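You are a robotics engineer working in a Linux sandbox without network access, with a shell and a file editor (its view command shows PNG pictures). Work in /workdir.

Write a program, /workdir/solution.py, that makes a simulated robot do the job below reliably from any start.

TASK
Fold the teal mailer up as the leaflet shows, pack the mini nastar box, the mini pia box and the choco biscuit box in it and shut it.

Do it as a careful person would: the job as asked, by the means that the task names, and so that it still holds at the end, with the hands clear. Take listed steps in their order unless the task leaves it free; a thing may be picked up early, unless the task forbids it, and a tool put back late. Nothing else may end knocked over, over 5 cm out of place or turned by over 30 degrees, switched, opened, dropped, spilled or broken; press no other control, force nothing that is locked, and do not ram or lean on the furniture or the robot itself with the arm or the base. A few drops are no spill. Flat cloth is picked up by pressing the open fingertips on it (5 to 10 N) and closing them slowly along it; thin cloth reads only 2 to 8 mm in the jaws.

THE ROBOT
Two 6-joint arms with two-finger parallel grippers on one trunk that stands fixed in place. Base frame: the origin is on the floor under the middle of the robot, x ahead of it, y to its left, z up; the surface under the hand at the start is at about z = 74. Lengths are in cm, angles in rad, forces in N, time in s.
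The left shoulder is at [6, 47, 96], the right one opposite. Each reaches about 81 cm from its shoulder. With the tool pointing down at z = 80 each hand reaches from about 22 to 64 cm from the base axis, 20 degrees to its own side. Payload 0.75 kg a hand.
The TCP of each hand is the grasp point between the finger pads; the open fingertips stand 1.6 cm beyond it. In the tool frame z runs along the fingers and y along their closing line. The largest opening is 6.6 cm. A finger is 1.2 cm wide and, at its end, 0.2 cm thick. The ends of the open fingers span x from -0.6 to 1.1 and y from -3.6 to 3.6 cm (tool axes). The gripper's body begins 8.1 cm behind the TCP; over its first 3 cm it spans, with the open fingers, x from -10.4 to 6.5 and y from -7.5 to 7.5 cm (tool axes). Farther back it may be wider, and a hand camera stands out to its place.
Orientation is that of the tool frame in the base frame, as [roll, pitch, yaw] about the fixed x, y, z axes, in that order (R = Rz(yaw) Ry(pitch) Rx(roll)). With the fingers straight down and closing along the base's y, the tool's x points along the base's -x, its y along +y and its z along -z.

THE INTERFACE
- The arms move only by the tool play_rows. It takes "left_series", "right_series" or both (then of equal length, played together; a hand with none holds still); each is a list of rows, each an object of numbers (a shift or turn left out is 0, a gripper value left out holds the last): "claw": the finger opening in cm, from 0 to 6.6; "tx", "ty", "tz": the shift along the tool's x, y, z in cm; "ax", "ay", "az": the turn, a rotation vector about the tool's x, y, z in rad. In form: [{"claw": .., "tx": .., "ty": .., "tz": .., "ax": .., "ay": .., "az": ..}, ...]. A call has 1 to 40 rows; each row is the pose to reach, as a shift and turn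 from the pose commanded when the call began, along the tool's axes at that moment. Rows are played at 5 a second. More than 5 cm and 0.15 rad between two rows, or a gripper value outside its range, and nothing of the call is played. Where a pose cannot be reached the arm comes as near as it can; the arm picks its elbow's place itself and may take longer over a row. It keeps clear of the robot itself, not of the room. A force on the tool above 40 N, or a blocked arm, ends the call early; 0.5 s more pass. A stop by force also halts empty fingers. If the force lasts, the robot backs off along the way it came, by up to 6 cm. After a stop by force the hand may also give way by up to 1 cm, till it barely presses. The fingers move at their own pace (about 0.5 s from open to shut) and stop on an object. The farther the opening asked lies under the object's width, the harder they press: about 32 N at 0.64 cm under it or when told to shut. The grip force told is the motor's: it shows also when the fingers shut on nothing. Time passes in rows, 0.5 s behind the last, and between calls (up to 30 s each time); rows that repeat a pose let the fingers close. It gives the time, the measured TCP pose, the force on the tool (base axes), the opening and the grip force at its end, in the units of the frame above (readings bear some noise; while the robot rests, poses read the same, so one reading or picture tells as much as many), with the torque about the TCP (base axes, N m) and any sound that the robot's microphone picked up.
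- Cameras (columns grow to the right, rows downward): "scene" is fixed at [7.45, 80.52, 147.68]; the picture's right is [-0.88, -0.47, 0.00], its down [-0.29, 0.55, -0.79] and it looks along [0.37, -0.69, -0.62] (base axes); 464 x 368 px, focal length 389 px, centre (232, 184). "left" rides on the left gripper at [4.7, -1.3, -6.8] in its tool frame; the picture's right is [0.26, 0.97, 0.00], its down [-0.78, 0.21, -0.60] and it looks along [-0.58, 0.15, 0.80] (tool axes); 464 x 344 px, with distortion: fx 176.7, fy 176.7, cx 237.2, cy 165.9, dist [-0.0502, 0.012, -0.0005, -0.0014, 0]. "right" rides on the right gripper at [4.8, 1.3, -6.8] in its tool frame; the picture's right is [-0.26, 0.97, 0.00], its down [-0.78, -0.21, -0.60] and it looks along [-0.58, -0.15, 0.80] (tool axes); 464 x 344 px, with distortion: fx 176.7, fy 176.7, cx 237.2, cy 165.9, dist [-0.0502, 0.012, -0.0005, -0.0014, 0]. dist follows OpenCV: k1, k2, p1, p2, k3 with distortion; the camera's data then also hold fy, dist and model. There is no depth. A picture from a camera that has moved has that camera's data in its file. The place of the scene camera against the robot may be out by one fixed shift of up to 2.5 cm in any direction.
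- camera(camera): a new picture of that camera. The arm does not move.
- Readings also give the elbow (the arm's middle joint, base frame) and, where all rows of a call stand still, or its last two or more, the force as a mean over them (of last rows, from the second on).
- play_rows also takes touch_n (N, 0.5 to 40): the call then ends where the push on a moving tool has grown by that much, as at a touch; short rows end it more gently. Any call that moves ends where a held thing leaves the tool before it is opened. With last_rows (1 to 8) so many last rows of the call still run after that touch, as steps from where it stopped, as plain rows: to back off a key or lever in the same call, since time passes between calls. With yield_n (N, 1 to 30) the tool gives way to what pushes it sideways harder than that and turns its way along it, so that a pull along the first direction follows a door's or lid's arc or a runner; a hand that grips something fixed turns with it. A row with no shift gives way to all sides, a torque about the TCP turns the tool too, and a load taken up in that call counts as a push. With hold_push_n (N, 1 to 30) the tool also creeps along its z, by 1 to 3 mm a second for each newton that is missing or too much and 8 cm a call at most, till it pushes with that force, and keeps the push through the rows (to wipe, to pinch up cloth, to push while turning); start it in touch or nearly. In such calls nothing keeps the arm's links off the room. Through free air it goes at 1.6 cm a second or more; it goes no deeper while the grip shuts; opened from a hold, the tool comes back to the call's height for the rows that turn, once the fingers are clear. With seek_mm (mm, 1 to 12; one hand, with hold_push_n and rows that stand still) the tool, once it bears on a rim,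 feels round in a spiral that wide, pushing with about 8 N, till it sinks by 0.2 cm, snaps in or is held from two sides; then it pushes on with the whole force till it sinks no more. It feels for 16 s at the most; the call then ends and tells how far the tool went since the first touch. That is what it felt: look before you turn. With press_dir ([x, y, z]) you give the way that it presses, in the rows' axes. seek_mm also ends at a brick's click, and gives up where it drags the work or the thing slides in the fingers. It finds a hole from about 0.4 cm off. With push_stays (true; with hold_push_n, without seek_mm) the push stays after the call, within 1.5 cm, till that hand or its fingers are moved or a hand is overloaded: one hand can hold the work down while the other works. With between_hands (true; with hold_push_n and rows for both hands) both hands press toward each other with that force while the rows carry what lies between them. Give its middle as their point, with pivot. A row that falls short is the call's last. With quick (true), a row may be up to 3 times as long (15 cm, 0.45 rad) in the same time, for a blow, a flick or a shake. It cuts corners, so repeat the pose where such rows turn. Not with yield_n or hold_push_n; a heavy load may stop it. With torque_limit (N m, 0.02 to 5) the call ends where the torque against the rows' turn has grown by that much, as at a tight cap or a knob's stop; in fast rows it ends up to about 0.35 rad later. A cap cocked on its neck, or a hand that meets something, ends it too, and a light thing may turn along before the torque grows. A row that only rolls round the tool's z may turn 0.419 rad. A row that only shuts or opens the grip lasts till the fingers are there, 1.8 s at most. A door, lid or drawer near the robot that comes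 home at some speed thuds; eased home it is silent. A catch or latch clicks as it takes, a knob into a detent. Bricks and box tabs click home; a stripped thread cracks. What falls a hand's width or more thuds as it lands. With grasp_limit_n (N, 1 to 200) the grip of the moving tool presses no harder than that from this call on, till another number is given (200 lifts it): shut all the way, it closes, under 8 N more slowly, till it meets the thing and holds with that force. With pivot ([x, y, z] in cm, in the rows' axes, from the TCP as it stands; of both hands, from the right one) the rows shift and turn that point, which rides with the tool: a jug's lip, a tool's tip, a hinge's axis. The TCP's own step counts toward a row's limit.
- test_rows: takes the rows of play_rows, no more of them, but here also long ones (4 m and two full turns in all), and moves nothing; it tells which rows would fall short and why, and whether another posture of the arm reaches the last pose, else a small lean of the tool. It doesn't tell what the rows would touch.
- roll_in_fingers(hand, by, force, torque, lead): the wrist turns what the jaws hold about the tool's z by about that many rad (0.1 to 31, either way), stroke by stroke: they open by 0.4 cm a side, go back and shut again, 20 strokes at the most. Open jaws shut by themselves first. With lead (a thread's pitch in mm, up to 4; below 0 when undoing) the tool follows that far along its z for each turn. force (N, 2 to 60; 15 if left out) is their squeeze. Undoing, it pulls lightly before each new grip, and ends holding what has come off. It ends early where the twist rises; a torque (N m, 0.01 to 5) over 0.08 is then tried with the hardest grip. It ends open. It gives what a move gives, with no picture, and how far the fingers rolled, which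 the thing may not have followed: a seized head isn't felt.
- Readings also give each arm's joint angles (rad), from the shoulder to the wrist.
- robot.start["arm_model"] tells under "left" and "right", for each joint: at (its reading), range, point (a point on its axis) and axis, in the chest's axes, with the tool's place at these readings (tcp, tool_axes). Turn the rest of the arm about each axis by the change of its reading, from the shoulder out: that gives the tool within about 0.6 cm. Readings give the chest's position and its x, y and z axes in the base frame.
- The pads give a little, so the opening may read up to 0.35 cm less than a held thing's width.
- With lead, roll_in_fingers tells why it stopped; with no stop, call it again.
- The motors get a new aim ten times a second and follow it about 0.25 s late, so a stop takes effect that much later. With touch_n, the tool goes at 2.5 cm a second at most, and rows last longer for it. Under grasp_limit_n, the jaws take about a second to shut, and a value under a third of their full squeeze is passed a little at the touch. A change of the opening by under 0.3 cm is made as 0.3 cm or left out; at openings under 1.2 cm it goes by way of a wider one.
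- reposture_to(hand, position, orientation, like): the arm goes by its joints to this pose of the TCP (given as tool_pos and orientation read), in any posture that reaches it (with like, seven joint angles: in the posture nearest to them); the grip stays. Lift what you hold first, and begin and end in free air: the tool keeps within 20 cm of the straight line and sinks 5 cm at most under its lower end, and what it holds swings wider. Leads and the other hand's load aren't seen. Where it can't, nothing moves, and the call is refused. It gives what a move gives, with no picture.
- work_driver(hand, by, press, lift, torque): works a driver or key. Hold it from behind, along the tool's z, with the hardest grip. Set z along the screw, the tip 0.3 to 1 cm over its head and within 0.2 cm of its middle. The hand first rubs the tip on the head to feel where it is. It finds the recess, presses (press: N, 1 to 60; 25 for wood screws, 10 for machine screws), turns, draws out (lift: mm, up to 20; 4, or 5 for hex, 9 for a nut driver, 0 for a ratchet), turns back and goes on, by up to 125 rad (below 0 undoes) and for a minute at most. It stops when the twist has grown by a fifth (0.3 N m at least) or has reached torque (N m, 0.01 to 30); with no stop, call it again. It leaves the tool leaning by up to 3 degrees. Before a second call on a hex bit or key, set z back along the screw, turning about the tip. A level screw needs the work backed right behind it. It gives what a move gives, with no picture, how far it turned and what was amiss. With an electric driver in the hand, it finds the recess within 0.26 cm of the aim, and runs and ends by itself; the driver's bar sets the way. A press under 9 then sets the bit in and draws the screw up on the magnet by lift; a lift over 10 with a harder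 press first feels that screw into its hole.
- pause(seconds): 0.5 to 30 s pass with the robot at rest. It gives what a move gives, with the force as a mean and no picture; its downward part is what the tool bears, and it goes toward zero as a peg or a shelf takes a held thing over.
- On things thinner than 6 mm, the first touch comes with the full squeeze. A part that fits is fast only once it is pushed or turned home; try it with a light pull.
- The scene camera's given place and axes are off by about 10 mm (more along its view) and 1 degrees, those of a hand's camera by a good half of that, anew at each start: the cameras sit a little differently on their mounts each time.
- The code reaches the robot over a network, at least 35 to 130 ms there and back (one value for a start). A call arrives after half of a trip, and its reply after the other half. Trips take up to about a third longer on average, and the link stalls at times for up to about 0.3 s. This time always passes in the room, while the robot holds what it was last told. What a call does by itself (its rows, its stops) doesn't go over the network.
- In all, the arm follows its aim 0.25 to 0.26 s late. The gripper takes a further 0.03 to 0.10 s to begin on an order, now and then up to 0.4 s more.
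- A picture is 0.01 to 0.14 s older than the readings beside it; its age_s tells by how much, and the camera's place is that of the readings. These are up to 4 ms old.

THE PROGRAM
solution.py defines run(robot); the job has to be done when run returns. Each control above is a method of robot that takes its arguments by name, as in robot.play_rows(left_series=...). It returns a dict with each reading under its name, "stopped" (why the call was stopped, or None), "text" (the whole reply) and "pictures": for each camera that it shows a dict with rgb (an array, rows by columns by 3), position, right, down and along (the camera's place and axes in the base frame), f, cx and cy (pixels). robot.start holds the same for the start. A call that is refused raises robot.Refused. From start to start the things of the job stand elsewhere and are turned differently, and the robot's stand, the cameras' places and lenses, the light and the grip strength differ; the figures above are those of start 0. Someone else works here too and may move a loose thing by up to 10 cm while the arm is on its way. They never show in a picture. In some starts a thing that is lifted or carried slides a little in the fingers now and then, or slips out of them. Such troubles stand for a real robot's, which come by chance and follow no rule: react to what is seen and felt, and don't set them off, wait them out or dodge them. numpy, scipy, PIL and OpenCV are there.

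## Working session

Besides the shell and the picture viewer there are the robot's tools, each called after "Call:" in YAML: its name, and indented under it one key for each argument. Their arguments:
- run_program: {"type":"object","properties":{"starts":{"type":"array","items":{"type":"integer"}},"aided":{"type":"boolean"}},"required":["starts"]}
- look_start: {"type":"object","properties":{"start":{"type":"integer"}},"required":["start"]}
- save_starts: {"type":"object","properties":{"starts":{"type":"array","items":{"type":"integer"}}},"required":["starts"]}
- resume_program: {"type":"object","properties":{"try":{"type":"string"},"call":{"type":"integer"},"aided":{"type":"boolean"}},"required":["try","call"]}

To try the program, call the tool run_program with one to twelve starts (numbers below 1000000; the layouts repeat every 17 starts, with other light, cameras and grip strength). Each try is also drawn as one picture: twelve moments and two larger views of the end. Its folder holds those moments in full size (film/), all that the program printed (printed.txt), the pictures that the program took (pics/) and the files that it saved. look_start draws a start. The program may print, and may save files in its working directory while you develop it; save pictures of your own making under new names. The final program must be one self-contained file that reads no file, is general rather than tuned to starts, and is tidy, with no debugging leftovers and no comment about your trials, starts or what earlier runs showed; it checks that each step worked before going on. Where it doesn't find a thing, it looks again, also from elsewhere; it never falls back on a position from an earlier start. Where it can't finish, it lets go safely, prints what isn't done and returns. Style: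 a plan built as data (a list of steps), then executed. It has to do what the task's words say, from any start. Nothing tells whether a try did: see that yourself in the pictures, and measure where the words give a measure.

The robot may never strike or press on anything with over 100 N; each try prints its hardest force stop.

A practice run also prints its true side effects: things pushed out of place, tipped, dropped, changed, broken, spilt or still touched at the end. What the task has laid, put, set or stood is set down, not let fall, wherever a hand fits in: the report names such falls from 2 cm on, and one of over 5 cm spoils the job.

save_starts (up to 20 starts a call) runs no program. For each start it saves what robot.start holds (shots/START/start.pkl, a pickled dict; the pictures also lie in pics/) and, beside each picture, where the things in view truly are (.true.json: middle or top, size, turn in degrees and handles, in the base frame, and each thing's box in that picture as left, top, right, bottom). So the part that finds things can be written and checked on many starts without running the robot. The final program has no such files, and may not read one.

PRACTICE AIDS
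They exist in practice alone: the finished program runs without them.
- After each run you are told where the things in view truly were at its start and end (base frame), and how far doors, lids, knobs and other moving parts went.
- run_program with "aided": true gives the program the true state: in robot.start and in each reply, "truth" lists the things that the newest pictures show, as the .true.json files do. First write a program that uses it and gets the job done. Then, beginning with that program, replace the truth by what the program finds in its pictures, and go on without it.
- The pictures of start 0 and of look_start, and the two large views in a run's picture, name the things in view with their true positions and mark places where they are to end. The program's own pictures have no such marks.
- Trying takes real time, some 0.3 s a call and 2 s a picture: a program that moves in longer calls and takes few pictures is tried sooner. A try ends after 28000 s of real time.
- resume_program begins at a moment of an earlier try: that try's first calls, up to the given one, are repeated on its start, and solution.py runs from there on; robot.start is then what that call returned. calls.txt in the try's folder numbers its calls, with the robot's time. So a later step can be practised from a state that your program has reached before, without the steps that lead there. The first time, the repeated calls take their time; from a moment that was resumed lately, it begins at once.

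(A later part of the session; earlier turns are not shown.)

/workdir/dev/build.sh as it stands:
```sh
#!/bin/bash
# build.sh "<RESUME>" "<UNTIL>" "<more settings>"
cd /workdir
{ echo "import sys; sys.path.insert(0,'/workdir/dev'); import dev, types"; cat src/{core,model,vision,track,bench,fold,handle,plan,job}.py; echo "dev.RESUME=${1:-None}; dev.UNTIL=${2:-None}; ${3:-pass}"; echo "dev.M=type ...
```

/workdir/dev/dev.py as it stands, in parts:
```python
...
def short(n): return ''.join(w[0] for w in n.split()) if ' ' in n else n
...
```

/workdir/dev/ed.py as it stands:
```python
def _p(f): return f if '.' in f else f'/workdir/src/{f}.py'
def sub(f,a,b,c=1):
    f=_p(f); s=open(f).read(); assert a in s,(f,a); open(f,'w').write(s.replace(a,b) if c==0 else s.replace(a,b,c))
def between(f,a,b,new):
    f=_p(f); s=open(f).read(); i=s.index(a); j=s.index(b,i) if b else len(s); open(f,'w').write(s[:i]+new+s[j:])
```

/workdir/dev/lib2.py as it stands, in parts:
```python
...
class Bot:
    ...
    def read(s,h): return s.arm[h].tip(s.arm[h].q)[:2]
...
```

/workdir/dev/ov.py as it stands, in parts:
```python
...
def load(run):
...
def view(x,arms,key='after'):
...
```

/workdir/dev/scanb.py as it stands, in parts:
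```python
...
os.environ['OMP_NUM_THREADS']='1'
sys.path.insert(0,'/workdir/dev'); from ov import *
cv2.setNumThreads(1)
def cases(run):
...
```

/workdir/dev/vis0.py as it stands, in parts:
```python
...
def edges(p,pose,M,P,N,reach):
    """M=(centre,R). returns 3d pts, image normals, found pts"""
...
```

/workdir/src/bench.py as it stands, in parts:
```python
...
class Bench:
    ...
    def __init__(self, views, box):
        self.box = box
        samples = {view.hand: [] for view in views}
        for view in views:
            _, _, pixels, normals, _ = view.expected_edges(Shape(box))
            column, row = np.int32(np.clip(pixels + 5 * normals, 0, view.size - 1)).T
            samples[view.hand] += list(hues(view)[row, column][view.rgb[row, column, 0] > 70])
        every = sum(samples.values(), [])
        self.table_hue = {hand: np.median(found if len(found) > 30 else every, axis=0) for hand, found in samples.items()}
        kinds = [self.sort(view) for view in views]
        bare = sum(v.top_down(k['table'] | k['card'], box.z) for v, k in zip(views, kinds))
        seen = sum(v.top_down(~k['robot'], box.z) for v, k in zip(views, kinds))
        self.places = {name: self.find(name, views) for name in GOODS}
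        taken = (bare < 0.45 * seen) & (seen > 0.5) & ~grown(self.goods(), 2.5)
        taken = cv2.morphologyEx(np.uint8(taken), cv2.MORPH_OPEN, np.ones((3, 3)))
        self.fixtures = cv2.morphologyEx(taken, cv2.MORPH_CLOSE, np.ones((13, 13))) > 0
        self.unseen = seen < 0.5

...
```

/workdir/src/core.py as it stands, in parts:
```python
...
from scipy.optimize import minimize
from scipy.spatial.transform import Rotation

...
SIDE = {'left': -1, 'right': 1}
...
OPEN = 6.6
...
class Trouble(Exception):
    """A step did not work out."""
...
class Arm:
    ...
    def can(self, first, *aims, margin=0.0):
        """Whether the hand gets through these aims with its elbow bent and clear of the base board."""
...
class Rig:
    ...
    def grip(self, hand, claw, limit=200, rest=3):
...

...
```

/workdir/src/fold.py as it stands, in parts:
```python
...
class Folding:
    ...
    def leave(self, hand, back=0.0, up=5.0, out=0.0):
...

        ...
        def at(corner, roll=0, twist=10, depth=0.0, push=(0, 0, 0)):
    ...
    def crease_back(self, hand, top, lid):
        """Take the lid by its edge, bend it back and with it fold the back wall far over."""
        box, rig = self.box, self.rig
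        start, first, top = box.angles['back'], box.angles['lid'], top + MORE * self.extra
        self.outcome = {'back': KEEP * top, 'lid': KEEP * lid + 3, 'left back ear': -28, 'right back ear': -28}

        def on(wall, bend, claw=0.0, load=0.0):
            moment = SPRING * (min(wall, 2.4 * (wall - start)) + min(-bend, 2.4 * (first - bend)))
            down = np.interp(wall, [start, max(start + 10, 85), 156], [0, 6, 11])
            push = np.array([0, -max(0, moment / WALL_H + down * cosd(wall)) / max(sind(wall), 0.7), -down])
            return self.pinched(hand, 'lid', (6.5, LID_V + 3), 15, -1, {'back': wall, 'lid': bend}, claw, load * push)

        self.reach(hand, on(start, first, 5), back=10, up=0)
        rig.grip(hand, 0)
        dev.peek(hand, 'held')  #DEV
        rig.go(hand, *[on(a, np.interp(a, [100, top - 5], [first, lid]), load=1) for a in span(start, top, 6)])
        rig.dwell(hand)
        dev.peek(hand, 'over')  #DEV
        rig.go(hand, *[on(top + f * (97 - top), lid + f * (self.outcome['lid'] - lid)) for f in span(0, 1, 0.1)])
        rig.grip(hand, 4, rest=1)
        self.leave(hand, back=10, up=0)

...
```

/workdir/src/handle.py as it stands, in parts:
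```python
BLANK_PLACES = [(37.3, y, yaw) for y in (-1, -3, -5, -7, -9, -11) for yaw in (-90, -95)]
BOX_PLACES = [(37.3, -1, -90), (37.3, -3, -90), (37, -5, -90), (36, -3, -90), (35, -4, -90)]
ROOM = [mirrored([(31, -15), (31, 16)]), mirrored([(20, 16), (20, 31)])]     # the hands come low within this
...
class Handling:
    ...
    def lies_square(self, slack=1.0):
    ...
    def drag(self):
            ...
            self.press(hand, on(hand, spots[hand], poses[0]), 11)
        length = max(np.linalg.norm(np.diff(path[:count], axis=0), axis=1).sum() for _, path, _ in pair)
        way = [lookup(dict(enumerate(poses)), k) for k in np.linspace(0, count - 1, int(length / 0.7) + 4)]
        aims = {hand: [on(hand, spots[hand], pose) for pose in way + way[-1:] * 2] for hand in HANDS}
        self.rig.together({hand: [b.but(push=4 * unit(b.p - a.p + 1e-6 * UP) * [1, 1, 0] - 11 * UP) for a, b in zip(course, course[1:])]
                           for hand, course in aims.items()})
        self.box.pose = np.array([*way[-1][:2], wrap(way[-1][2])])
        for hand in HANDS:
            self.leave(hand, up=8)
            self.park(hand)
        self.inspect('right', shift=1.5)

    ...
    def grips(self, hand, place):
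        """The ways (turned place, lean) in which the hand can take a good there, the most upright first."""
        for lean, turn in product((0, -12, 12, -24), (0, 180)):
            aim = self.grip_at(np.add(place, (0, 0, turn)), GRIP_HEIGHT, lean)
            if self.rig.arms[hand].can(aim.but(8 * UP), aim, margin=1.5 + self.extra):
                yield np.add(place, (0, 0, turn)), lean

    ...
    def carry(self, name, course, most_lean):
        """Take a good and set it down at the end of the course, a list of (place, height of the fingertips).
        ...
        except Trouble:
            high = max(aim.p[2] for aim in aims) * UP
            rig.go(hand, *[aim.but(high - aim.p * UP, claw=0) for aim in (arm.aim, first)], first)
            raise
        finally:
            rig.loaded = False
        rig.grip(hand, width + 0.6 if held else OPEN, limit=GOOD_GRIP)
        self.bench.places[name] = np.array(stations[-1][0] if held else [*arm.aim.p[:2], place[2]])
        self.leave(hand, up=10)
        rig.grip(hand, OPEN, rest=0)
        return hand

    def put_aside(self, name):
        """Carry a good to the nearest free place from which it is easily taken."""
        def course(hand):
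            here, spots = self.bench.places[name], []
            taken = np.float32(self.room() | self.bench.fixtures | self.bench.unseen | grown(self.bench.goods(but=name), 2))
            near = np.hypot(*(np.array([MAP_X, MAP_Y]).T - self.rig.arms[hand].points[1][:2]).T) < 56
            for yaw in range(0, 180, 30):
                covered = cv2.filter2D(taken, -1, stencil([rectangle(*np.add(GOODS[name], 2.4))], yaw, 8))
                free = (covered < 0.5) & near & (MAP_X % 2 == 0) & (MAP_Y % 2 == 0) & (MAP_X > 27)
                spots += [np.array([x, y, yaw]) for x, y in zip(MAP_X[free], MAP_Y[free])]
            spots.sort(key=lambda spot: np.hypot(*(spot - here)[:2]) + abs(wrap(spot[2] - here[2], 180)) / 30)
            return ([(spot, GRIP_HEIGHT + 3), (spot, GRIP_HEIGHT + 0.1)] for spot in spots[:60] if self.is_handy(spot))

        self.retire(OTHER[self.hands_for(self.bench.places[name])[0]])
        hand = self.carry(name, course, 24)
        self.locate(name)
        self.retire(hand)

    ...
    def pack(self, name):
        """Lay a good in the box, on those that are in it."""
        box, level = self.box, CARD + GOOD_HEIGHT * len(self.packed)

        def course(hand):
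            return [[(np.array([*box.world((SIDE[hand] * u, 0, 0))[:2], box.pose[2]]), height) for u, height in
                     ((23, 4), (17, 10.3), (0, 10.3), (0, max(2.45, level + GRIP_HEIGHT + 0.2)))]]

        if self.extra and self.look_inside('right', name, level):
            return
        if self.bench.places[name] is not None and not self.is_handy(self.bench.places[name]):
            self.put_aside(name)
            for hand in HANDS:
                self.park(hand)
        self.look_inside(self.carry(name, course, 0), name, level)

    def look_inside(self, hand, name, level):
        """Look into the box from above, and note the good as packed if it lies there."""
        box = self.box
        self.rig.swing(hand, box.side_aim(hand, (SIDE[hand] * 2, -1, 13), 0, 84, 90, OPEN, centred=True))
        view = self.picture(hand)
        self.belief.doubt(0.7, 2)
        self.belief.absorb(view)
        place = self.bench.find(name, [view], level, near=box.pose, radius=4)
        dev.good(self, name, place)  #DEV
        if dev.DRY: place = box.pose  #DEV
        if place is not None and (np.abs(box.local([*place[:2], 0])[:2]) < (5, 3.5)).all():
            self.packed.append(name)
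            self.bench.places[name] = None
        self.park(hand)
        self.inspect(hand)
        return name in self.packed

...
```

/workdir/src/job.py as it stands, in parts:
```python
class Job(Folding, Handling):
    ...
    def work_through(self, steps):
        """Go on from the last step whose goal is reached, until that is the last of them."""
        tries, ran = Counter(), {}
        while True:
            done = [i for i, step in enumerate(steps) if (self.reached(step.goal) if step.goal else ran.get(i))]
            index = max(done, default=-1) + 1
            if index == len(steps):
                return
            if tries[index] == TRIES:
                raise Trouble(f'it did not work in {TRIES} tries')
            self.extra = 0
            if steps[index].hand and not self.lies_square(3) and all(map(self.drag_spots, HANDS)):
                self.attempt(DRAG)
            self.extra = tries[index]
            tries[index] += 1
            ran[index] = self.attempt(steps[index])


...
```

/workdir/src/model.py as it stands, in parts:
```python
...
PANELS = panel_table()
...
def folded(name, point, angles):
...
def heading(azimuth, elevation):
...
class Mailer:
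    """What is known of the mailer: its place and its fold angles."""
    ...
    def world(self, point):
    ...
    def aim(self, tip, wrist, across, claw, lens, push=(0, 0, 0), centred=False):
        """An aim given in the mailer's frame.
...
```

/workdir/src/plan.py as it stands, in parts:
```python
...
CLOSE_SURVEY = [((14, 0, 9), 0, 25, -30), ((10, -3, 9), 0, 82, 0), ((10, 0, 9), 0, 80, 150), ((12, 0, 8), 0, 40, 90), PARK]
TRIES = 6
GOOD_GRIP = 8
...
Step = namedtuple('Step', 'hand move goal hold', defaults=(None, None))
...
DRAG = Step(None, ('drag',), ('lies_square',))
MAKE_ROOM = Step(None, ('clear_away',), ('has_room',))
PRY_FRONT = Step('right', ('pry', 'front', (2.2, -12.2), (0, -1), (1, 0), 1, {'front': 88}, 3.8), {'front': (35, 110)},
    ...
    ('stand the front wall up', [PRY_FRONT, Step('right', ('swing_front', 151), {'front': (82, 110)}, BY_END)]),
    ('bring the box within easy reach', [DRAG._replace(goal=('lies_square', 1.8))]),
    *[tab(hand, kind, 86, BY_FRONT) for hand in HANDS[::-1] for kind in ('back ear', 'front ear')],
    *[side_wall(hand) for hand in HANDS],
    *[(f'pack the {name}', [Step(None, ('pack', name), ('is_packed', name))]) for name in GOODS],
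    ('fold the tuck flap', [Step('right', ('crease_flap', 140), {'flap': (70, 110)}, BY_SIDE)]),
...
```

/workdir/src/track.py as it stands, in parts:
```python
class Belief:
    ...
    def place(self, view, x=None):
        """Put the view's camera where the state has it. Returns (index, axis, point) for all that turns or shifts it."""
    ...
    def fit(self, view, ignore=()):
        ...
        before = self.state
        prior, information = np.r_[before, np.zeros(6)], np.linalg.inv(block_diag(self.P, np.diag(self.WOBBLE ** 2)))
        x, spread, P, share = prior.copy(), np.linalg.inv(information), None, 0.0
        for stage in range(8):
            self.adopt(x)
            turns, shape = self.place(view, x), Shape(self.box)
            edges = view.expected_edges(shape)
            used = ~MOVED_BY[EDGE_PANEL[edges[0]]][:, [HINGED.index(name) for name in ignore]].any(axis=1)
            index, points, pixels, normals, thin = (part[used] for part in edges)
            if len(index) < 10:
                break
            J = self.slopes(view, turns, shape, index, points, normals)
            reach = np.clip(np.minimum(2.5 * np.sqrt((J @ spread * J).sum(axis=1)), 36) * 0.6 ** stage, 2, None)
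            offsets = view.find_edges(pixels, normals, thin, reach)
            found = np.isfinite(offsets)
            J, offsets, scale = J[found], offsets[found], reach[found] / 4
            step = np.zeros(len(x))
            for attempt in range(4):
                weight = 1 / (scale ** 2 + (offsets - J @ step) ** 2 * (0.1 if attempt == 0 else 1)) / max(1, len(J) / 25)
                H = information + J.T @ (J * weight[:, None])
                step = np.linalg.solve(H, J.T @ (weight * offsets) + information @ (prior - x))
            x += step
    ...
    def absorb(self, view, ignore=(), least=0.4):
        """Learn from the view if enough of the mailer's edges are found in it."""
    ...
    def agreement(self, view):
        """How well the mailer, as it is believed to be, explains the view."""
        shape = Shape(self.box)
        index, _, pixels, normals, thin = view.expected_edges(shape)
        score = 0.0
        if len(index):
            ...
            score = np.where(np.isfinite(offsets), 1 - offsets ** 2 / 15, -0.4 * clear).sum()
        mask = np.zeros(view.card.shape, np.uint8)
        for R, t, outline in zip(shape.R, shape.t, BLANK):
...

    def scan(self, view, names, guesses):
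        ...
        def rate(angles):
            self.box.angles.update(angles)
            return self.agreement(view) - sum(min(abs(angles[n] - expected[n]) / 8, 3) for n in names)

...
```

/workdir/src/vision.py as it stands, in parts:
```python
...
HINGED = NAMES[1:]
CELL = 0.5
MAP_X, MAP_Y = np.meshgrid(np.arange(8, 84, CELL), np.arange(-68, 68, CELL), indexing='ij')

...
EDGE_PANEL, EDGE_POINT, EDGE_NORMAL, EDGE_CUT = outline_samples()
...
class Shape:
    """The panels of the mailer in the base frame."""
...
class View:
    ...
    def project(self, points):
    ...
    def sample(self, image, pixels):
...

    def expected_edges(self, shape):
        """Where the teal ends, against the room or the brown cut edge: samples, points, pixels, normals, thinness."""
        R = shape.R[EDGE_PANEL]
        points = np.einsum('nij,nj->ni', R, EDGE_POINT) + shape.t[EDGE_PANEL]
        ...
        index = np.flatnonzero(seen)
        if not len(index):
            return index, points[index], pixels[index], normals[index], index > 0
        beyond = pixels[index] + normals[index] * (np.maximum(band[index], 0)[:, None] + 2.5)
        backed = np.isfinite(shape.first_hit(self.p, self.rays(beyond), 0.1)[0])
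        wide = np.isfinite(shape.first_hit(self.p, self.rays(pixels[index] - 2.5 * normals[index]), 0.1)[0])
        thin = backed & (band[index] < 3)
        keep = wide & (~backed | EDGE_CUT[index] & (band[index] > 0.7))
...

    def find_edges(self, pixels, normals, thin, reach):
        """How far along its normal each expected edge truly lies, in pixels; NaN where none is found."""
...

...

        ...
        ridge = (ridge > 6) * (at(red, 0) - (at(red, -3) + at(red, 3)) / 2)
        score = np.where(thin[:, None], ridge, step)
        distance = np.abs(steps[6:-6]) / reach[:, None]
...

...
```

View /workdir/m.png

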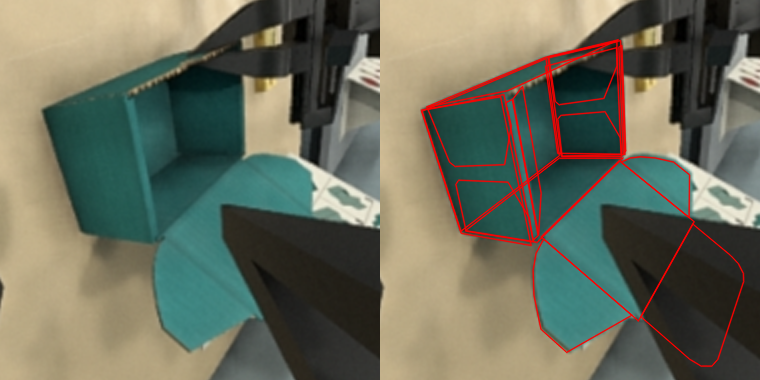

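```bash
cd /workdir && cat > /tmp/e.py <<'EOF'
exec(open('dev/ed.py').read())
sub('vision','''    def expected_edges(self, shape):
        """Where the teal ends, against the room or the brown cut edge: samples, points, pixels, normals, thinness."""
''','''    def expected_edges(self, shape):
        """Where the panels end: samples, points, pixels, normals and kinds of edge."""
''')
sub('vision','''            return index, points[index], pixels[index], normals[index], index > 0
''','''            return index, points[index], pixels[index], normals[index], index
''')
between('vision','        thin = backed & (band[index] < 3)','    def find_edges','''        brown = EDGE_CUT[index] & (band[index] > 0.7)
        kinds = np.where(~backed | brown & (band[index] >= 3), STEP, np.where(brown, LINE, SHADE))[wide]
        index = index[wide]
        lift = np.where(kinds == LINE, 0, np.where(EDGE_CUT[index] | (band[index] < 0), 1, -0.7))
        points = points[index] + lift[:, None] * face[index]
        return index, points, self.project(points), normals[index], kinds

''')
sub('vision',"def find_edges(self, pixels, normals, thin, reach):","def find_edges(self, pixels, normals, kinds, reach):")
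sub('vision',"score = np.where(thin[:, None], ridge, step)","""shade = 100 * np.abs(at(green, 2) - at(green, -2)) / (at(green, 2) + at(green, -2) + 30) - 1.5
        score = np.choose(kinds[:, None], [step, ridge, shade * (np.minimum(at(teal, -3), at(teal, 3)) > 0.18)])""")
sub('vision',"CELL = 0.5\n","STEP, LINE, SHADE = range(3)     # teal against something else; a thin brown cut edge; one teal against another\nCELL = 0.5\n")
sub('track',"index, points, pixels, normals, thin = (part[used] for part in edges)","index, points, pixels, normals, kinds = (part[used & (edges[4] != SHADE)] for part in edges)")
sub('track',"offsets = view.find_edges(pixels, normals, thin, reach)","offsets = view.find_edges(pixels, normals, kinds, reach)")
between('track',"        index, _, pixels, normals, thin = view.expected_edges(shape)","        mask = np.zeros(view.card","""        index, _, pixels, normals, kinds = view.expected_edges(shape)
        score = 0.0
        if len(index):
            offsets = view.find_edges(pixels, normals, kinds, np.full(len(index), 3))
            found, clear = np.isfinite(offsets), view.sample(np.float32(view.dark), pixels + 4 * normals) < 0.5
            spots = pixels[found] + normals[found] * offsets[found, None]
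            crowd = np.maximum(0, 1 - cdist(spots, spots) / 5).sum(axis=1)
            score = 1.5 * ((1 - offsets[found] ** 2 / 15) / crowd).sum() - 0.4 * (~found & clear & (kinds != SHADE)).sum()
""")
sub('core','from scipy.spatial.transform','from scipy.spatial.distance import cdist\nfrom scipy.spatial.transform')
sub('bench',"_, _, pixels, normals, _ = view.expected_edges(Shape(box))\n            column, row = np.int32(np.clip(pixels + 5 * normals, 0, view.size - 1)).T","_, _, pixels, normals, kinds = view.expected_edges(Shape(box))\n            column, row = np.int32(np.clip((pixels + 5 * normals)[kinds == STEP], 0, view.size - 1)).T")
EOF
python3 dev/scanb.py '049 050 056' 2>&1 | tail -2;  python3 /tmp/e.py; dev/build.sh None None; time python3 dev/scanb.py '049 050 056' 2>&1 | tail -2
```

```text
front n24 med0.3 >5:2 | back ear n43 med2.3 >5:9 | back n27 med0.5 >5:0 | front ear n36 med2.2 >5:9 | inner n38 med1.7 >5:12 | outer n20 med0.9 >5:0 | wing n56 med1.6 >5:4 | lid n56 med1.0 >5:7 | flap n19 med4.0 >5:8
050/17:549 lbe -20/-36/e-28; 050/17:827 li 119/107/e180; 050/17:888 li 116/107/e180; 050/17:960 li 116/107/e180; 050/19:609 lbe -28/-37/e-28; 050/19:641 rfe -6/-16/e-15; 050/28:480 lbe -28/-36/e-28; 050/28:512 rfe 0/-13/e-15; 050/28:1198 lw 42/102/e98; 050/28:1367 lid 16/9/e15; 050/28:1367 flap 71/78/e87; 050/28:1569 lid 89/75/e90; 050/28:1569 flap 91/102/e90; 050/28:1590 lid 83/75/e15; 050/28:1590 flap 92/102/e92; 050/29:532 lbe -28/-39/e-28; 050/29:1307 flap 91/99/e83; 050/29:1389 lid 86/78/e15; 050/29:1389 flap 91/100/e90; 056/24:586 lbe -27/-41/e-28; 056/24:619 rfe 0/-19/e-15; 056/24:1008 ri 121/179/e180; 056/24:1061 ri 110/180/e180; 056/24:1333 rw 107/96/e93; 056/30:552 lbe -28/-39/e-28; 056/30:583 rfe -7/-19/e-15; 056/30:1276 flap 93/81/e83; 056/35:580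 lbe -28/-37/e-28; 056/35:612 rfe 0/-16/e-15; 056/35:1259 lw 41/96/e93; 056/45:573 lbe -22/-34/e-28; 056/45:604 front 80/89/e89; 056/45:604 rfe 0/-15/e-15; 056/45:869 lfe 106/95/e93; 056/45:1063 ri 119/179/e180; 056/45:1115 ri 125/179/e180
front n24 med0.2 >5:0 | back ear n43 med2.9 >5:14 | back n27 med0.5 >5:0 | front ear n36 med1.1 >5:0 | inner n38 med1.2 >5:3 | outer n20 med0.5 >5:0 | wing n56 med1.6 >5:8 | lid n56 med1.0 >5:3 | flap n19 med2.7 >5:3
050/17:549 lbe -27/-36/e-28; 050/17:827 li 116/107/e180; 050/17:924 li 117/107/e180; 050/19:609 lbe -28/-37/e-28; 050/28:480 lbe -28/-36/e-28; 050/28:1198 lw 112/102/e98; 050/28:1314 flap 82/71/e83; 050/28:1590 flap 110/102/e92; 050/29:532 lbe -28/-39/e-28; 056/24:586 lbe -27/-41/e-28; 056/24:1333 rw 107/96/e93; 056/24:1385 lw 114/99/e93; 056/30:552 lbe -28/-39/e-28; 056/30:1064 lw 9/1/e1; 056/30:1108 lw 9/1/e2; 056/35:580 lbe -28/-37/e-28; 056/35:888 li 110/179/e180; 056/35:1259 lw 114/96/e93; 056/35:1285 lw 113/99/e96; 056/45:767 rbe 100/90/e93; 056/45:1367 rw 103/95/e93
real	2m5.230s
user	3m54.107s
sys	0m0.328s
```

```bash
cd /workdir && cat > dev/sc1.py <<'EOF'
"""sc1.py run:clock:name ... : score against angle, and edges at the best and the true angle"""
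import sys; sys.path.insert(0,'/workdir/dev'); from scanb import *
ims=[]
for a in sys.argv[1:]:
    run,t,n=a.split(':'); run=run.replace('/','_start'); n={dev.short(k):k for k in M.HINGED}[n]
    x,arms,moved,earlier,tr=min(cases(run),key=lambda c:abs(c[0]['clock']-float(t))); v,B=view(x,arms,'before'); B.absorb(v,moved,.4); B.place(v); exp=B.box.angles[n]
    A=np.arange(min(exp,earlier[n],tr[n])-20,max(exp,tr[n])+22,3.5); S=[]
    for b in A: B.box.angles[n]=b; S.append(B.agreement(v))
    S=np.array(S); print(a,'true',tr[n],' '.join(f'{b:.0f}:{s-S.max():.0f}' for b,s in zip(A,S) if s>S.max()-9))
    for b in (A[S.argmax()],tr[n]):
        B.box.angles[n]=b; k=3; im=cv2.resize(x['pic']['rgb'][...,::-1].copy(),None,fx=k,fy=k,interpolation=cv2.INTER_CUBIC); i,_,px,nm,kd=v.expected_edges(M.Shape(B.box)); o=v.find_edges(px,nm,kd,np.full(len(i),3))
        for p,q,c,f in zip(px,nm,kd,o): cv2.circle(im,tuple(np.int32(k*(p+q*np.nan_to_num(f)+.5))),2 if np.isfinite(f) else 1,[(0,0,255),(255,0,255),(0,255,255)][c] if np.isfinite(f) else (255,255,255),-1)
        c=np.int32(k*v.project(B.box.world(M.folded(n,[*np.mean(M.PANELS[n][3],0),0],{**B.box.angles,n:tr[n]})))).clip(140,[im.shape[1]-140,im.shape[0]-140]); ims.append(im[c[1]-140:c[1]+140,c[0]-140:c[0]+140])
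cv2.imwrite('m.png',np.hstack(ims))
EOF
python3 dev/sc1.py 056/35:1259:lw 056/35:888:li
```

```text
056/35:1259:lw true 95.8 101:-3 105:-2 108:-2 112:-1 115:0
056/35:888:li true 84.6 12:-5 15:-5 19:0 22:-1 26:-3 29:-2 33:-3 36:-3 40:-3 43:-3 47:-3 50:-3 54:-3 57:-3 61:-3 64:-3 68:-3 71:-3 75:-3 78:-3 82:-3 85:-3 89:-3 92:-3 96:-3
```

View /workdir/m.png

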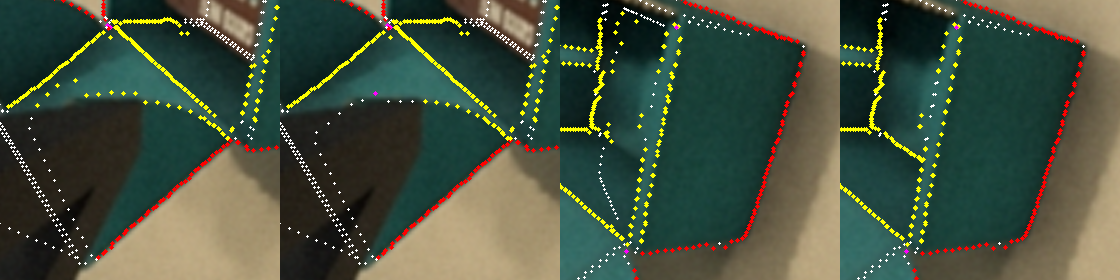

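```bash
cd /workdir && cat > /tmp/e.py <<'EOF'
exec(open('dev/ed.py').read())
between('track',"            score = 1.5 * ((1 - offsets","        mask = np.zeros(view.card","""            gain, loss = np.array([(1.5, 0.4), (1.5, 0.4), (1.0, 0.1)])[kinds].T
            score = gain[found] @ ((1 - offsets[found] ** 2 / 15) / crowd) - loss @ (~found & clear)
""")
sub('track',"min(abs(angles[n] - expected[n]) / 8, 3)","min(abs(angles[n] - expected[n]) / 4, 5)")
sub('fold',"'left back ear': -28, 'right back ear': -28","'left back ear': -36, 'right back ear': -36")
EOF
python3 /tmp/e.py; dev/build.sh None None; E=6 python3 dev/scanb.py '049 050 056' 2>&1 | tail -2 | sed -E 's/[0-9/:]+ [lr]be -[0-9]+\/-[0-9]+\/e-28; //g'
```

```text
front n24 med0.2 >5:0 | back ear n43 med2.6 >5:12 | back n27 med0.5 >5:0 | front ear n36 med1.0 >5:1 | inner n38 med0.9 >5:0 | outer n20 med0.4 >5:0 | wing n56 med1.6 >5:5 | lid n56 med1.0 >5:3 | flap n19 med3.9 >5:3
050/19:685 rbe 99/93/e93; 050/28:557 rbe 99/93/e93; 050/28:1094 lid -33/-40/e-38; 050/28:1314 flap 82/71/e83; 050/29:610 rbe 99/93/e93; 050/29:1151 lid -32/-39/e-35; 056/24:773 lbe 99/93/e93; 056/24:1333 rw 107/96/e93; 056/35:1259 lw 104/96/e93; 056/35:1285 lw 110/99/e96; 056/45:1367 rw 103/95/e93
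```

```bash
cd /workdir && dev/lg.sh 056_start45 301 372 100 2>/dev/null | head -30 || true; cat dev/lg.sh
```

```text
#!/bin/bash
# lg.sh run start t0 t1 : all lines between two clocks
d=$(ls -d /workdir/runs/${1}_start${2}); awk -v a=$3 -v b=${4:-99999} '/^[0-9]+ [lr] /{t=$1} t>=a&&t<=b' $d/log.txt | sed 's/  */ /g; s/\[ /[/g' | cut -c1-${5:-200}
```

```bash
cd /workdir && for a in "45 300 404" "35 357 430" "24 398 440" "30 338 385"; do set -- $a; echo "# $1"; dev/lg.sh 056 $1 $2 $3 100 | grep -E -A0 '^[0-9]+ r \[(2|1)\.[0-9] -(9|1[0-9])\.[0-9] [0-2]\.|see|-2[0-9]|F.* -?[1-3][0-9] w' | cut -c1-80; done
```

```text
# 45
 see 0.94 349 [36.8 -11.5 -89.4] [0.2 0.3 0.1]
--
312 l [-0.2 2.5 0.6] e 0.32 -0.26 -0.03 F 1 6 27 w 6.53 
 see 0.91 351 [36.8 -11.6 -89.5] [0.2 0.3 0.3]
--
 see 0.94 337 [36.8 -11.6 -89.6] [0.2 0.4 0.1]
--
 see 0.95 334 [36.8 -11.6 -89.7] [0.2 0.3 -0.1]
--
 see 0.93 372 front=53 [36.9 -11.7 -89.7] [0.3 0.3 -0.2]
# 35
 see 0.93 334 [36.9 -9.8 -94.7] [0.4 0.1 0.2]
--
368 l [-0.9 2.5 0.6] e 0.23 0.10 0.08 F 1 8 26 w 6.55 
 see 0.95 334 [36.9 -9.9 -94.8] [0.4 0.1 0.1]
--
 see 0.95 334 [36.9 -9.9 -94.7] [0.4 0.1 0.1]
# 24
 see 0.94 339 [37.2 -6.9 -97.1] [-0. -0. 0.]
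--
409 l [0.5 2.5 0.6] e 0.15 0.11 -0.05 F 3 11 24 w 6.58 
 see 0.95 339 [37.2 -6.9 -97.1] [-0. -0.1 0.1]
--
 see 0.95 371 front=54 [37.2 -6.8 -97.1] [-0. -0. 0.1]
# 30
 see 0.92 330 [37.4 -7.3 -94.1] [0. -0. 0.1]
--
350 l [0.5 2.5 0.6] e 0.19 0.18 -0.09 F 4 10 23 w 6.55 
 see 0.95 330 [37.4 -7.3 -94.1] [0.1 -0.1 0. ]
--
 see 0.96 344 front=54 [37.4 -7.3 -94.2] [0.1 0. -0. ]
```

```bash
cd /workdir && for a in "45 313 404" "35 369 440" "24 410 440" "30 351 385"; do set -- $a; echo "# $1"; dev/lg.sh 056 $1 $2 $3 100 | grep -E '^[0-9]+ r \[[-0-9.]+ -(12|5)\.[0-9] |^- ' | cut -c1-70; done; echo EAR;  for a in "45 420 485" "30 400 470" "35 450 490" "24 460 495"; do set -- $a; echo "# $1"; dev/lg.sh 056 $1 $2 $3 100 | grep -E '^[0-9]+ r \[1[1-3]\.[0-9] [89]\.[0-9] |^- ' | cut -c1-70; done
```

```text
# 45
- right pry front (2.2, -12.2) (0, -1) (1, 0) 1 {'front': 88} 3.8 1
- right pry front (2.2, -12.2) (0, -1) (1, 0) 1 {'front': 88} 3.8 2
- right pry right back ear (12.86, 8.6) (1, 0) (0, -1) 1 {'right back 
# 35
- right pry front (2.2, -12.2) (0, -1) (1, 0) 1 {'front': 88} 3.8 1
- right pry right back ear (12.86, 8.6) (1, 0) (0, -1) 1 {'right back 
# 24
- right pry right back ear (12.86, 8.6) (1, 0) (0, -1) 1 {'right back 
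# 30
- right pry right back ear (12.86, 8.6) (1, 0) (0, -1) 1 {'right back 
EAR
# 45
- right pry right back ear (12.86, 8.6) (1, 0) (0, -1) 1 {'right back 
- right raise_back 84 
# 30
- right pry right back ear (12.86, 8.6) (1, 0) (0, -1) 1 {'right back 
- right raise_back 84 
# 35
- right raise_back 84 
# 24
- right raise_back 84 
```

```bash
cd /workdir && f(){ echo "# $1"; dev/lg.sh 056 $1 $2 $3 100 | grep -E '^[0-9]+ r \[' | awk '{z=$5; sub(/\]/,"",z); if (z+0<7.5 && $3!~/\[2[01]/) print}' | cut -c1-62; }; f 45 313 404; f 35 369 440; f 24 410 440; echo EAR; f 45 420 485; f 30 400 470
```

```text
# 45
317 r [3.3 -10.1 6.6] e 0.36 0.19 -0.41 F 5 -3 2 w 6.59 
319 r [3.3 -10.1 1.6] e 0.27 0.13 -0.04 F -1 1 2 w 6.59 
321 r [3.3 -9.1 0.4] e 0.02 -0.07 -0.06 F 2 -13 4 w 6.59 
330 r [2.0 -1.7 7.1] e 0.31 0.84 0.30 F 4 -5 1 w 6.59 
337 r [2.0 -7.7 4.9] e 0.22 0.21 -0.08 F -0 1 3 w 6.59 
348 r [3.3 -10.1 6.6] e 0.15 0.06 -0.40 F 5 -3 2 w 6.59 
349 r [3.3 -10.1 1.6] e 0.35 0.01 -0.23 F -0 1 3 w 6.59 
352 r [3.3 -9.1 0.4] e 0.08 -0.08 -0.02 F 4 -11 3 w 6.59 
360 r [2.0 -1.7 7.1] e 0.47 1.11 0.39 F 3 -4 1 w 6.59 
368 r [2.0 -7.7 4.9] e 0.29 0.29 0.02 F -0 2 2 w 6.59 
378 r [3.3 -10.1 6.6] e 0.42 0.19 -0.31 F 5 -2 2 w 6.59 
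380 r [3.3 -10.1 1.6] e 0.32 0.12 -0.02 F -1 1 3 w 6.59 
382 r [3.3 -9.1 0.4] e 0.04 0.01 -0.08 F 5 -13 4 w 6.59 
391 r [2.0 -1.7 7.1] e -0.16 0.20 0.11 F 2 -8 2 w 6.59 
398 r [2.0 -7.7 4.9] e -0.03 0.23 -0.00 F -1 2 2 w 6.59 
# 35
374 r [3.3 -10.1 6.6] e 0.31 0.30 -0.35 F 6 -2 2 w 6.55 
375 r [3.3 -10.1 1.6] e 0.21 0.14 -0.12 F -2 1 3 w 6.55 
378 r [3.3 -9.1 0.4] e 0.10 0.04 -0.12 F 6 -12 4 w 6.6 
386 r [2.0 -1.7 7.1] e 0.33 1.04 0.15 F 5 -5 0 w 6.55 
394 r [2.0 -7.7 4.9] e 0.03 0.17 -0.02 F -0 2 2 w 6.55 
405 r [3.3 -10.1 6.6] e 0.16 0.29 -0.34 F 5 -2 1 w 6.55 
407 r [3.3 -10.1 1.6] e 0.25 0.12 -0.16 F -1 0 3 w 6.55 
409 r [3.3 -9.1 0.4] e 0.22 0.04 -0.11 F 3 -9 3 w 6.6 
418 r [2.0 -1.7 7.1] e 0.00 0.18 0.13 F 4 -7 0 w 6.6 
425 r [2.0 -7.7 4.9] e 0.13 0.18 0.08 F -1 1 3 w 6.55 
# 24
414 r [3.3 -10.1 6.6] e 0.26 -0.23 -0.38 F 8 -2 1 w 6.55 
415 r [3.3 -10.1 1.6] e 0.06 0.06 -0.21 F -1 -0 4 w 6.55 
418 r [3.3 -9.1 0.4] e 0.34 -0.23 0.04 F 10 -12 9 w 6.6 
426 r [2.0 -1.7 7.1] e -0.04 0.07 0.06 F 4 -8 2 w 6.59 
434 r [2.0 -7.7 4.9] e -0.04 0.09 -0.17 F -1 3 2 w 6.55 
EAR
# 45
427 r [10.7 7.5 6.6] e -0.12 -0.26 -0.22 F 4 -7 1 w 6.59 
428 r [10.7 7.5 1.6] e 0.01 -0.15 -0.22 F 0 0 3 w 6.59 
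431 r [9.7 7.5 0.4] e 0.03 -0.04 -0.04 F 13 -7 4 w 6.59 
435 r [8.0 8.8 3.0] e -0.61 0.08 0.34 F 1 -0 -4 w 6.59 
442 r [10.3 8.6 1.8] e 0.12 0.14 0.01 F -1 1 3 w 6.59 
444 r [10.3 8.6 6.8] e 0.15 0.04 -0.10 F -0 -0 -4 w 6.59 
450 r [10.7 7.5 6.6] e -0.00 -0.14 -0.18 F 4 -6 2 w 6.59 
452 r [10.7 7.5 1.6] e 0.08 0.00 -0.06 F -0 1 3 w 6.59 
454 r [9.7 7.5 0.4] e 0.08 -0.17 -0.10 F 12 -4 3 w 6.59 
459 r [8.0 8.8 3.0] e 0.22 0.23 0.08 F 3 -1 -5 w 6.59 
466 r [10.3 8.6 1.8] e 0.16 -0.12 -0.06 F -2 -0 2 w 6.59 
467 r [10.3 8.6 6.8] e 0.24 -0.08 -0.06 F -1 -1 -5 w 6.59 
# 30
403 r [10.7 7.5 6.6] e -0.11 -0.22 -0.37 F 5 -6 1 w 6.59 
405 r [10.7 7.5 1.6] e -0.14 -0.19 -0.11 F -1 1 2 w 6.59 
407 r [9.7 7.5 0.4] e 0.11 -0.04 -0.09 F 13 -5 2 w 6.59 
411 r [8.0 8.8 3.0] e -0.68 -0.03 0.41 F 1 -1 -3 w 6.59 
419 r [10.3 8.6 1.8] e 0.28 0.30 0.05 F -3 2 0 w 6.59 
420 r [10.3 8.6 6.8] e 0.42 0.41 -0.12 F 1 0 -6 w 6.59 
427 r [10.7 7.5 6.6] e 0.03 -0.17 -0.46 F 5 -5 1 w 6.59 
429 r [10.7 7.5 1.6] e 0.04 -0.22 -0.27 F -1 1 3 w 6.59 
431 r [9.7 7.5 0.4] e 0.10 -0.21 -0.15 F 13 -8 4 w 6.59 
436 r [8.0 8.8 3.0] e 0.77 0.24 -0.13 F 6 -2 -4 w 6.59 
443 r [10.3 8.6 1.8] e 0.34 0.19 -0.01 F -2 1 1 w 6.59 
444 r [10.3 8.6 6.8] e 0.45 0.25 -0.15 F 1 -1 -5 w 6.59 
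```

```bash
cd /workdir && for r in runs/04[6-9]_* runs/05[06]_*; do [ -f $r/log.txt ] && echo -n "${r#runs/} " && grep -E '^- (right|left) pry' $r/log.txt | awk '{k=$4$5; sub(/\(.*/,"",k); c[k]++} END{for(k in c) printf "%s:%d ",k,c[k]; print ""}'; done | grep ':' 
```

```text
047_start0 front:1 rightback:2 
047_start11 front:2 rightback:1 
048_start0 front:1 rightback:1 
048_start11 front:1 rightback:2 
048_start5 rightinner:4 leftinner:1 front:1 rightback:1 
049_start0 rightinner:1 leftinner:1 front:1 rightback:2 
049_start11 rightinner:1 leftinner:1 front:1 rightback:3 
049_start12 rightinner:1 leftinner:1 front:1 rightback:1 
049_start8 rightinner:1 leftinner:1 front:1 rightback:1 
050_start17 leftinner:1 front:1 rightback:1 
050_start19 rightinner:1 leftinner:1 front:1 rightback:2 
050_start28 rightinner:1 leftinner:1 front:1 rightback:2 
050_start29 rightinner:1 leftinner:1 front:1 rightback:1 
056_start24 rightinner:1 leftinner:1 front:1 rightback:1 
056_start30 rightinner:2 leftinner:1 front:1 rightback:2 
056_start35 rightinner:1 leftinner:1 front:2 rightback:1 
056_start45 rightinner:1 leftinner:1 front:3 rightback:2 
```

```bash
cd /workdir && cat > /tmp/t.py <<'EOF'
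import sys; sys.path.insert(0,'dev'); from ov import *
R,arms=load('056_start30'); a=arms['left']
for lean in (0,4,8):
  for z in (9.6,10.3,11,13):
    out=[]
    for x in (35,37,39):
        ok=[y for y in np.arange(2,-14,-.5) if a.can(M.Mailer(x,y,-90).aim((0,0,z),M.heading(180,90-lean),(0,1,0),0,(1,0,0),centred=True))]
        out.append(min(ok,default=None))
    print(lean,z,[float(o) for o in out])
print(a.low,a.high)
EOF
python3 /tmp/t.py; dev/lg.sh 056 30 1100 1175 150 | grep -v -E '^[0-9]+ l' | head -32
```

```text
0 9.6 [-5.0, -4.0, -2.5]
0 10.3 [-5.0, -3.5, -2.5]
0 11 [-4.5, -3.5, -2.0]
0 13 [-4.0, -3.0, -1.5]
4 9.6 [-6.5, -5.5, -4.0]
4 10.3 [-6.5, -5.0, -4.0]
4 11 [-6.0, -5.0, -3.5]
4 13 [-6.0, -4.5, -3.5]
8 9.6 [-8.0, -7.0, -5.5]
8 10.3 [-8.0, -6.5, -5.5]
8 11 [-7.5, -6.5, -5.5]
8 13 [-7.5, -6.0, -5.0]
[-3.02 -1.79  0.06 -3.02 -1.8  -3.02] [3.02 1.19 3.08 3.02 2.17 3.02]
1102 r [2.0 -1.0 13.0] e 0.49 0.25 -0.15 F -6 5 -1 w 6.59 
 good mini pia [36.88 -3.29 90.34] fill 0.85 [37.0, -3.1, 76.7] 90.0 0
1108 r [21.0 -3.0 15.0] e -0.06 0.01 0.24 F -1 7 -3 w 6.59 
 see 0.72 319 lid=-39 lw=3 [36.9 -3.3 -88.9] [0.1 0.1 0.1]
== pack the choco biscuit box at 1108.4
- None pack choco biscuit box 
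1114 r [34.8 18.5 11.8] e 0.04 0.02 -0.15 F 2 -10 -0 w 6.59 
 good choco bis [56.11 -37.85 59.3 ] fill 0.73 [55.9, -37.7, 74.8] -120.0 0
 carry right [56.11 -37.85 59.3 ] 0 (array([36.89, -3.3 , -88.95]), 4.55) 180
1115 r [34.9 18.6 8.3] e 0.04 0.04 -0.11 F -1 1 3 w 6.59 
1117 r [34.9 18.6 3.3] e 0.04 0.06 -0.08 F -1 1 2 w 6.59 
 good choco bis [56.01 -37.85 59.8 ] fill 0.71 [55.9, -37.7, 74.8] -120.0 0
1119 r [34.9 18.5 0.8] e 0.07 -0.04 -0.11 F 0 -2 2 w 6.59 
1122 r [34.9 18.5 0.8] e 0.07 -0.04 -0.11 F -0 1 2 w 4.68 
 width 4.68
1125 r [0.0 -0.0 10.3] e 29.93 10.82 -6.45 F 0 -3 -1 w 2.03 STOP stopped in row 7 (right hand): the held thing left the tool; the commanded pose is no
 ['stopped in row 7 (right hand): the held thing left the tool; the commanded pose is now the measured one']
1127 r [29.9 10.8 3.9] e 0.02 0.05 0.00 F 0 -2 -0 w 6.55 
1129 r [29.9 10.8 13.9] e 0.14 -0.19 -0.30 F 0 -0 -4 w 6.55 
1130 r [29.9 10.8 13.9] e 0.14 -0.19 -0.23 F -0 -0 -4 w 6.55 
1132 r [2.0 -1.0 13.0] e -0.11 -0.01 -0.38 F 8 -5 -0 w 6.55 
 good choco bis None fill 0.71 [53.4, -36.2, 74.8] -117.0 0
1138 r [21.0 -3.0 15.0] e 0.02 0.31 0.26 F -2 5 -2 w 6.55 
 no fit right {'n': 317, 'clear': np.int64(242), 'found': np.int64(5), 'rms': np.float64(0.13993587152335937), 'wobble': array([0., -0., 0., 0., 0., -
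 see 0.72 306 lid=-41 lw=4 [28.9 7.3 -88.8] [0.4 0.1 -0.5]
- None pack choco biscuit box 1
1145 r [2.0 -1.0 13.0] e 0.48 0.05 -0.70 F 11 -5 -0 w 6.55 
 good choco bis None fill 0.71 [53.4, -36.2, 74.8] -117.0 0
1152 r [28.4 3.5 15.2] e -0.12 0.59 0.62 F -2 5 -3 w 6.55 
 see 0.90 208 lid=-42 rw=-3 [28.6 7.4 -88.4] [0. 0.2 -0. ]
1158 r [41.0 18.5 11.8] e -0.04 0.05 0.24 F 3 -8 -0 w 6.55 
 good choco bis [53.5 -36.26 64.93] fill 0.74 [53.4, -36.2, 74.8] -117.0 0
```

```bash
cd /workdir && grep -n "def carry" -A52 src/handle.py | sed -n '1,52p' | grep -n -E "return hand|held|leave" ; cat > /tmp/e.py <<'EOF'
exec(open('dev/ed.py').read())
sub('handle',"BOX_PLACES = [(37.3, -1, -90), (37.3, -3, -90), (37, -5, -90), (36, -3, -90), (35, -4, -90)]","BOX_PLACES = [(37.3, -1, -90), (36.5, -2, -90), (35.7, -2.5, -90), (35, -3, -90)]")
sub('handle',"product((0, -12, 12, -24), (0, 180))","product((0, -6, 6, -12, 12, -24), (0, 180))")
sub('handle','''            self.leave(hand, up=8)
            return hand
''','''            self.leave(hand, up=8)
            raise Trouble(f'the {name} has been moved')
''')
between('handle',"        self.leave(hand, up=10)\n        rig.grip(hand, OPEN, rest=0)","    def put_aside","""        self.leave(hand, up=max(0, self.box.z + 10.3 - arm.aim.p[2]))
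        rig.grip(hand, OPEN, rest=0)
        if not held:
            raise Trouble(f'the {name} has slipped')
        return hand

""")
sub('handle',"self.look_inside(self.carry(name, course, 0), name, level)","self.look_inside(self.carry(name, course, 12), name, level)")
sub('handle',"(SIDE[hand] * 2, -1, 13), 0, 84, 90","(SIDE[hand] * 2.5, -1, 12), 0, 78, 90")
sub('plan',"[Step(None, ('pack', name), ('is_packed', name))]","[BRING_BACK, Step(None, ('pack', name), ('is_packed', name))]")
sub('plan',"[DRAG._replace(goal=('lies_square', 1.8))]","[BRING_BACK]")
sub('plan',"MAKE_ROOM = ","BRING_BACK = Step(None, ('drag',), ('lies_square', 2))\nMAKE_ROOM = ")
sub('plan',"TRIES = 6","TRIES = 8")
sub('job',"self.extra = tries[index]","self.extra = min(tries[index], 3)")
sub('job',"not self.lies_square(3)","not self.lies_square(2 if tries[index] > 1 else 3)")
EOF
python3 /tmp/e.py; dev/build.sh None None; export OMP_NUM_THREADS=1; (S=6 W=38,-6,-90 D=a TH=0.8 python3 dev/dry.py > /tmp/a.txt &  S=9 W=36,-3,-90 D=b TH=0.8 python3 dev/dry.py > /tmp/b.txt; wait); for f in a b; do sed -n '/None pack/,/crease_flap/p' /tmp/$f.txt | grep -E 'carry|CLOSE|TROUBLE|RECOVER' | sed 's/  */ /g' | cut -c1-120; done
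```

```text
24:216-            self.leave(hand, up=8)
25:217-            return hand
30:222-        held = abs(width - GOODS[name][1] + 0.2) < 0.5
31:223-        if dev.DRY: held, width = True, 4.8  #DEV
34:226-            held = held and rig.go(hand, first.but(3 * UP), *aims[:-1], step=2)
35:227-            if held:
37:229-                held = rig.go(hand, arm.aim.but(aims[-1].p - aims[-2].p), step=0.8, rest=2)
44:236-        rig.grip(hand, width + 0.6 if held else OPEN, limit=GOOD_GRIP)
45:237-        self.bench.places[name] = np.array(stations[-1][0] if held else [*arm.aim.p[:2], place[2]])
46:238-        self.leave(hand, up=10)
48:240-        return hand
 carry left [ 35.3 44.5 205. ] -12 (array([ 38., -6., -90.]), 2.45) 0
 CLOSE l [0. 0. 2.5] 12 body-lid:0.2@10
 CLOSE l [0. 0. 2.5] 4 fing-front:0.7@0 fing-back:0.7@0 body-lid:0.2@0 fing-lid:0.7@0
 CLOSE l [ 0. 0. 10.3] 5 fing-front:0.7@0 fing-back:0.7@0 body-lid:0.2@0 fing-lid:0.7@0
 carry right [ 30. -44. 90.] 0 (array([ 38., -6., -90.]), 2.95) 180
 CLOSE r [0. 0. 3.] 4 fing-front:0.7@0 fing-back:0.7@0 fing-lid:0.7@0
 CLOSE r [ 0. 0. 10.3] 5 fing-front:0.7@0 fing-back:0.7@0 fing-lid:0.7@0
 carry right [ 58. -34. 90.] 0 (array([ 38., -6., -90.]), 4.55) 180
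 carry left [31.2 35.2 50. ] 0 (array([ 36., -3., -90.]), 2.45) 180
 CLOSE l [ 0. -0. 2.5] 12 body-lid:0.5@10
 CLOSE l [ 0. -0. 2.5] 4 fing-back:0.7@0 body-lid:0.5@0 fing-lid:0.7@0
 CLOSE l [ 0. -0. 10.3] 5 fing-back:0.7@0 body-lid:0.5@0 fing-lid:0.7@0
 carry right [ 58. -30. 90.] 0 (array([ 36., -3., -90.]), 2.95) 180
 CLOSE r [ 0. -0. 3.] 4 fing-front:0.7@0 fing-back:0.7@0 fing-lid:0.7@0
 CLOSE r [ 0. -0. 10.3] 5 fing-front:0.7@0 fing-back:0.7@0 fing-lid:0.7@0
 carry right [ 30. -38. 0.] 0 (array([ 36., -3., -90.]), 4.55) 0
```

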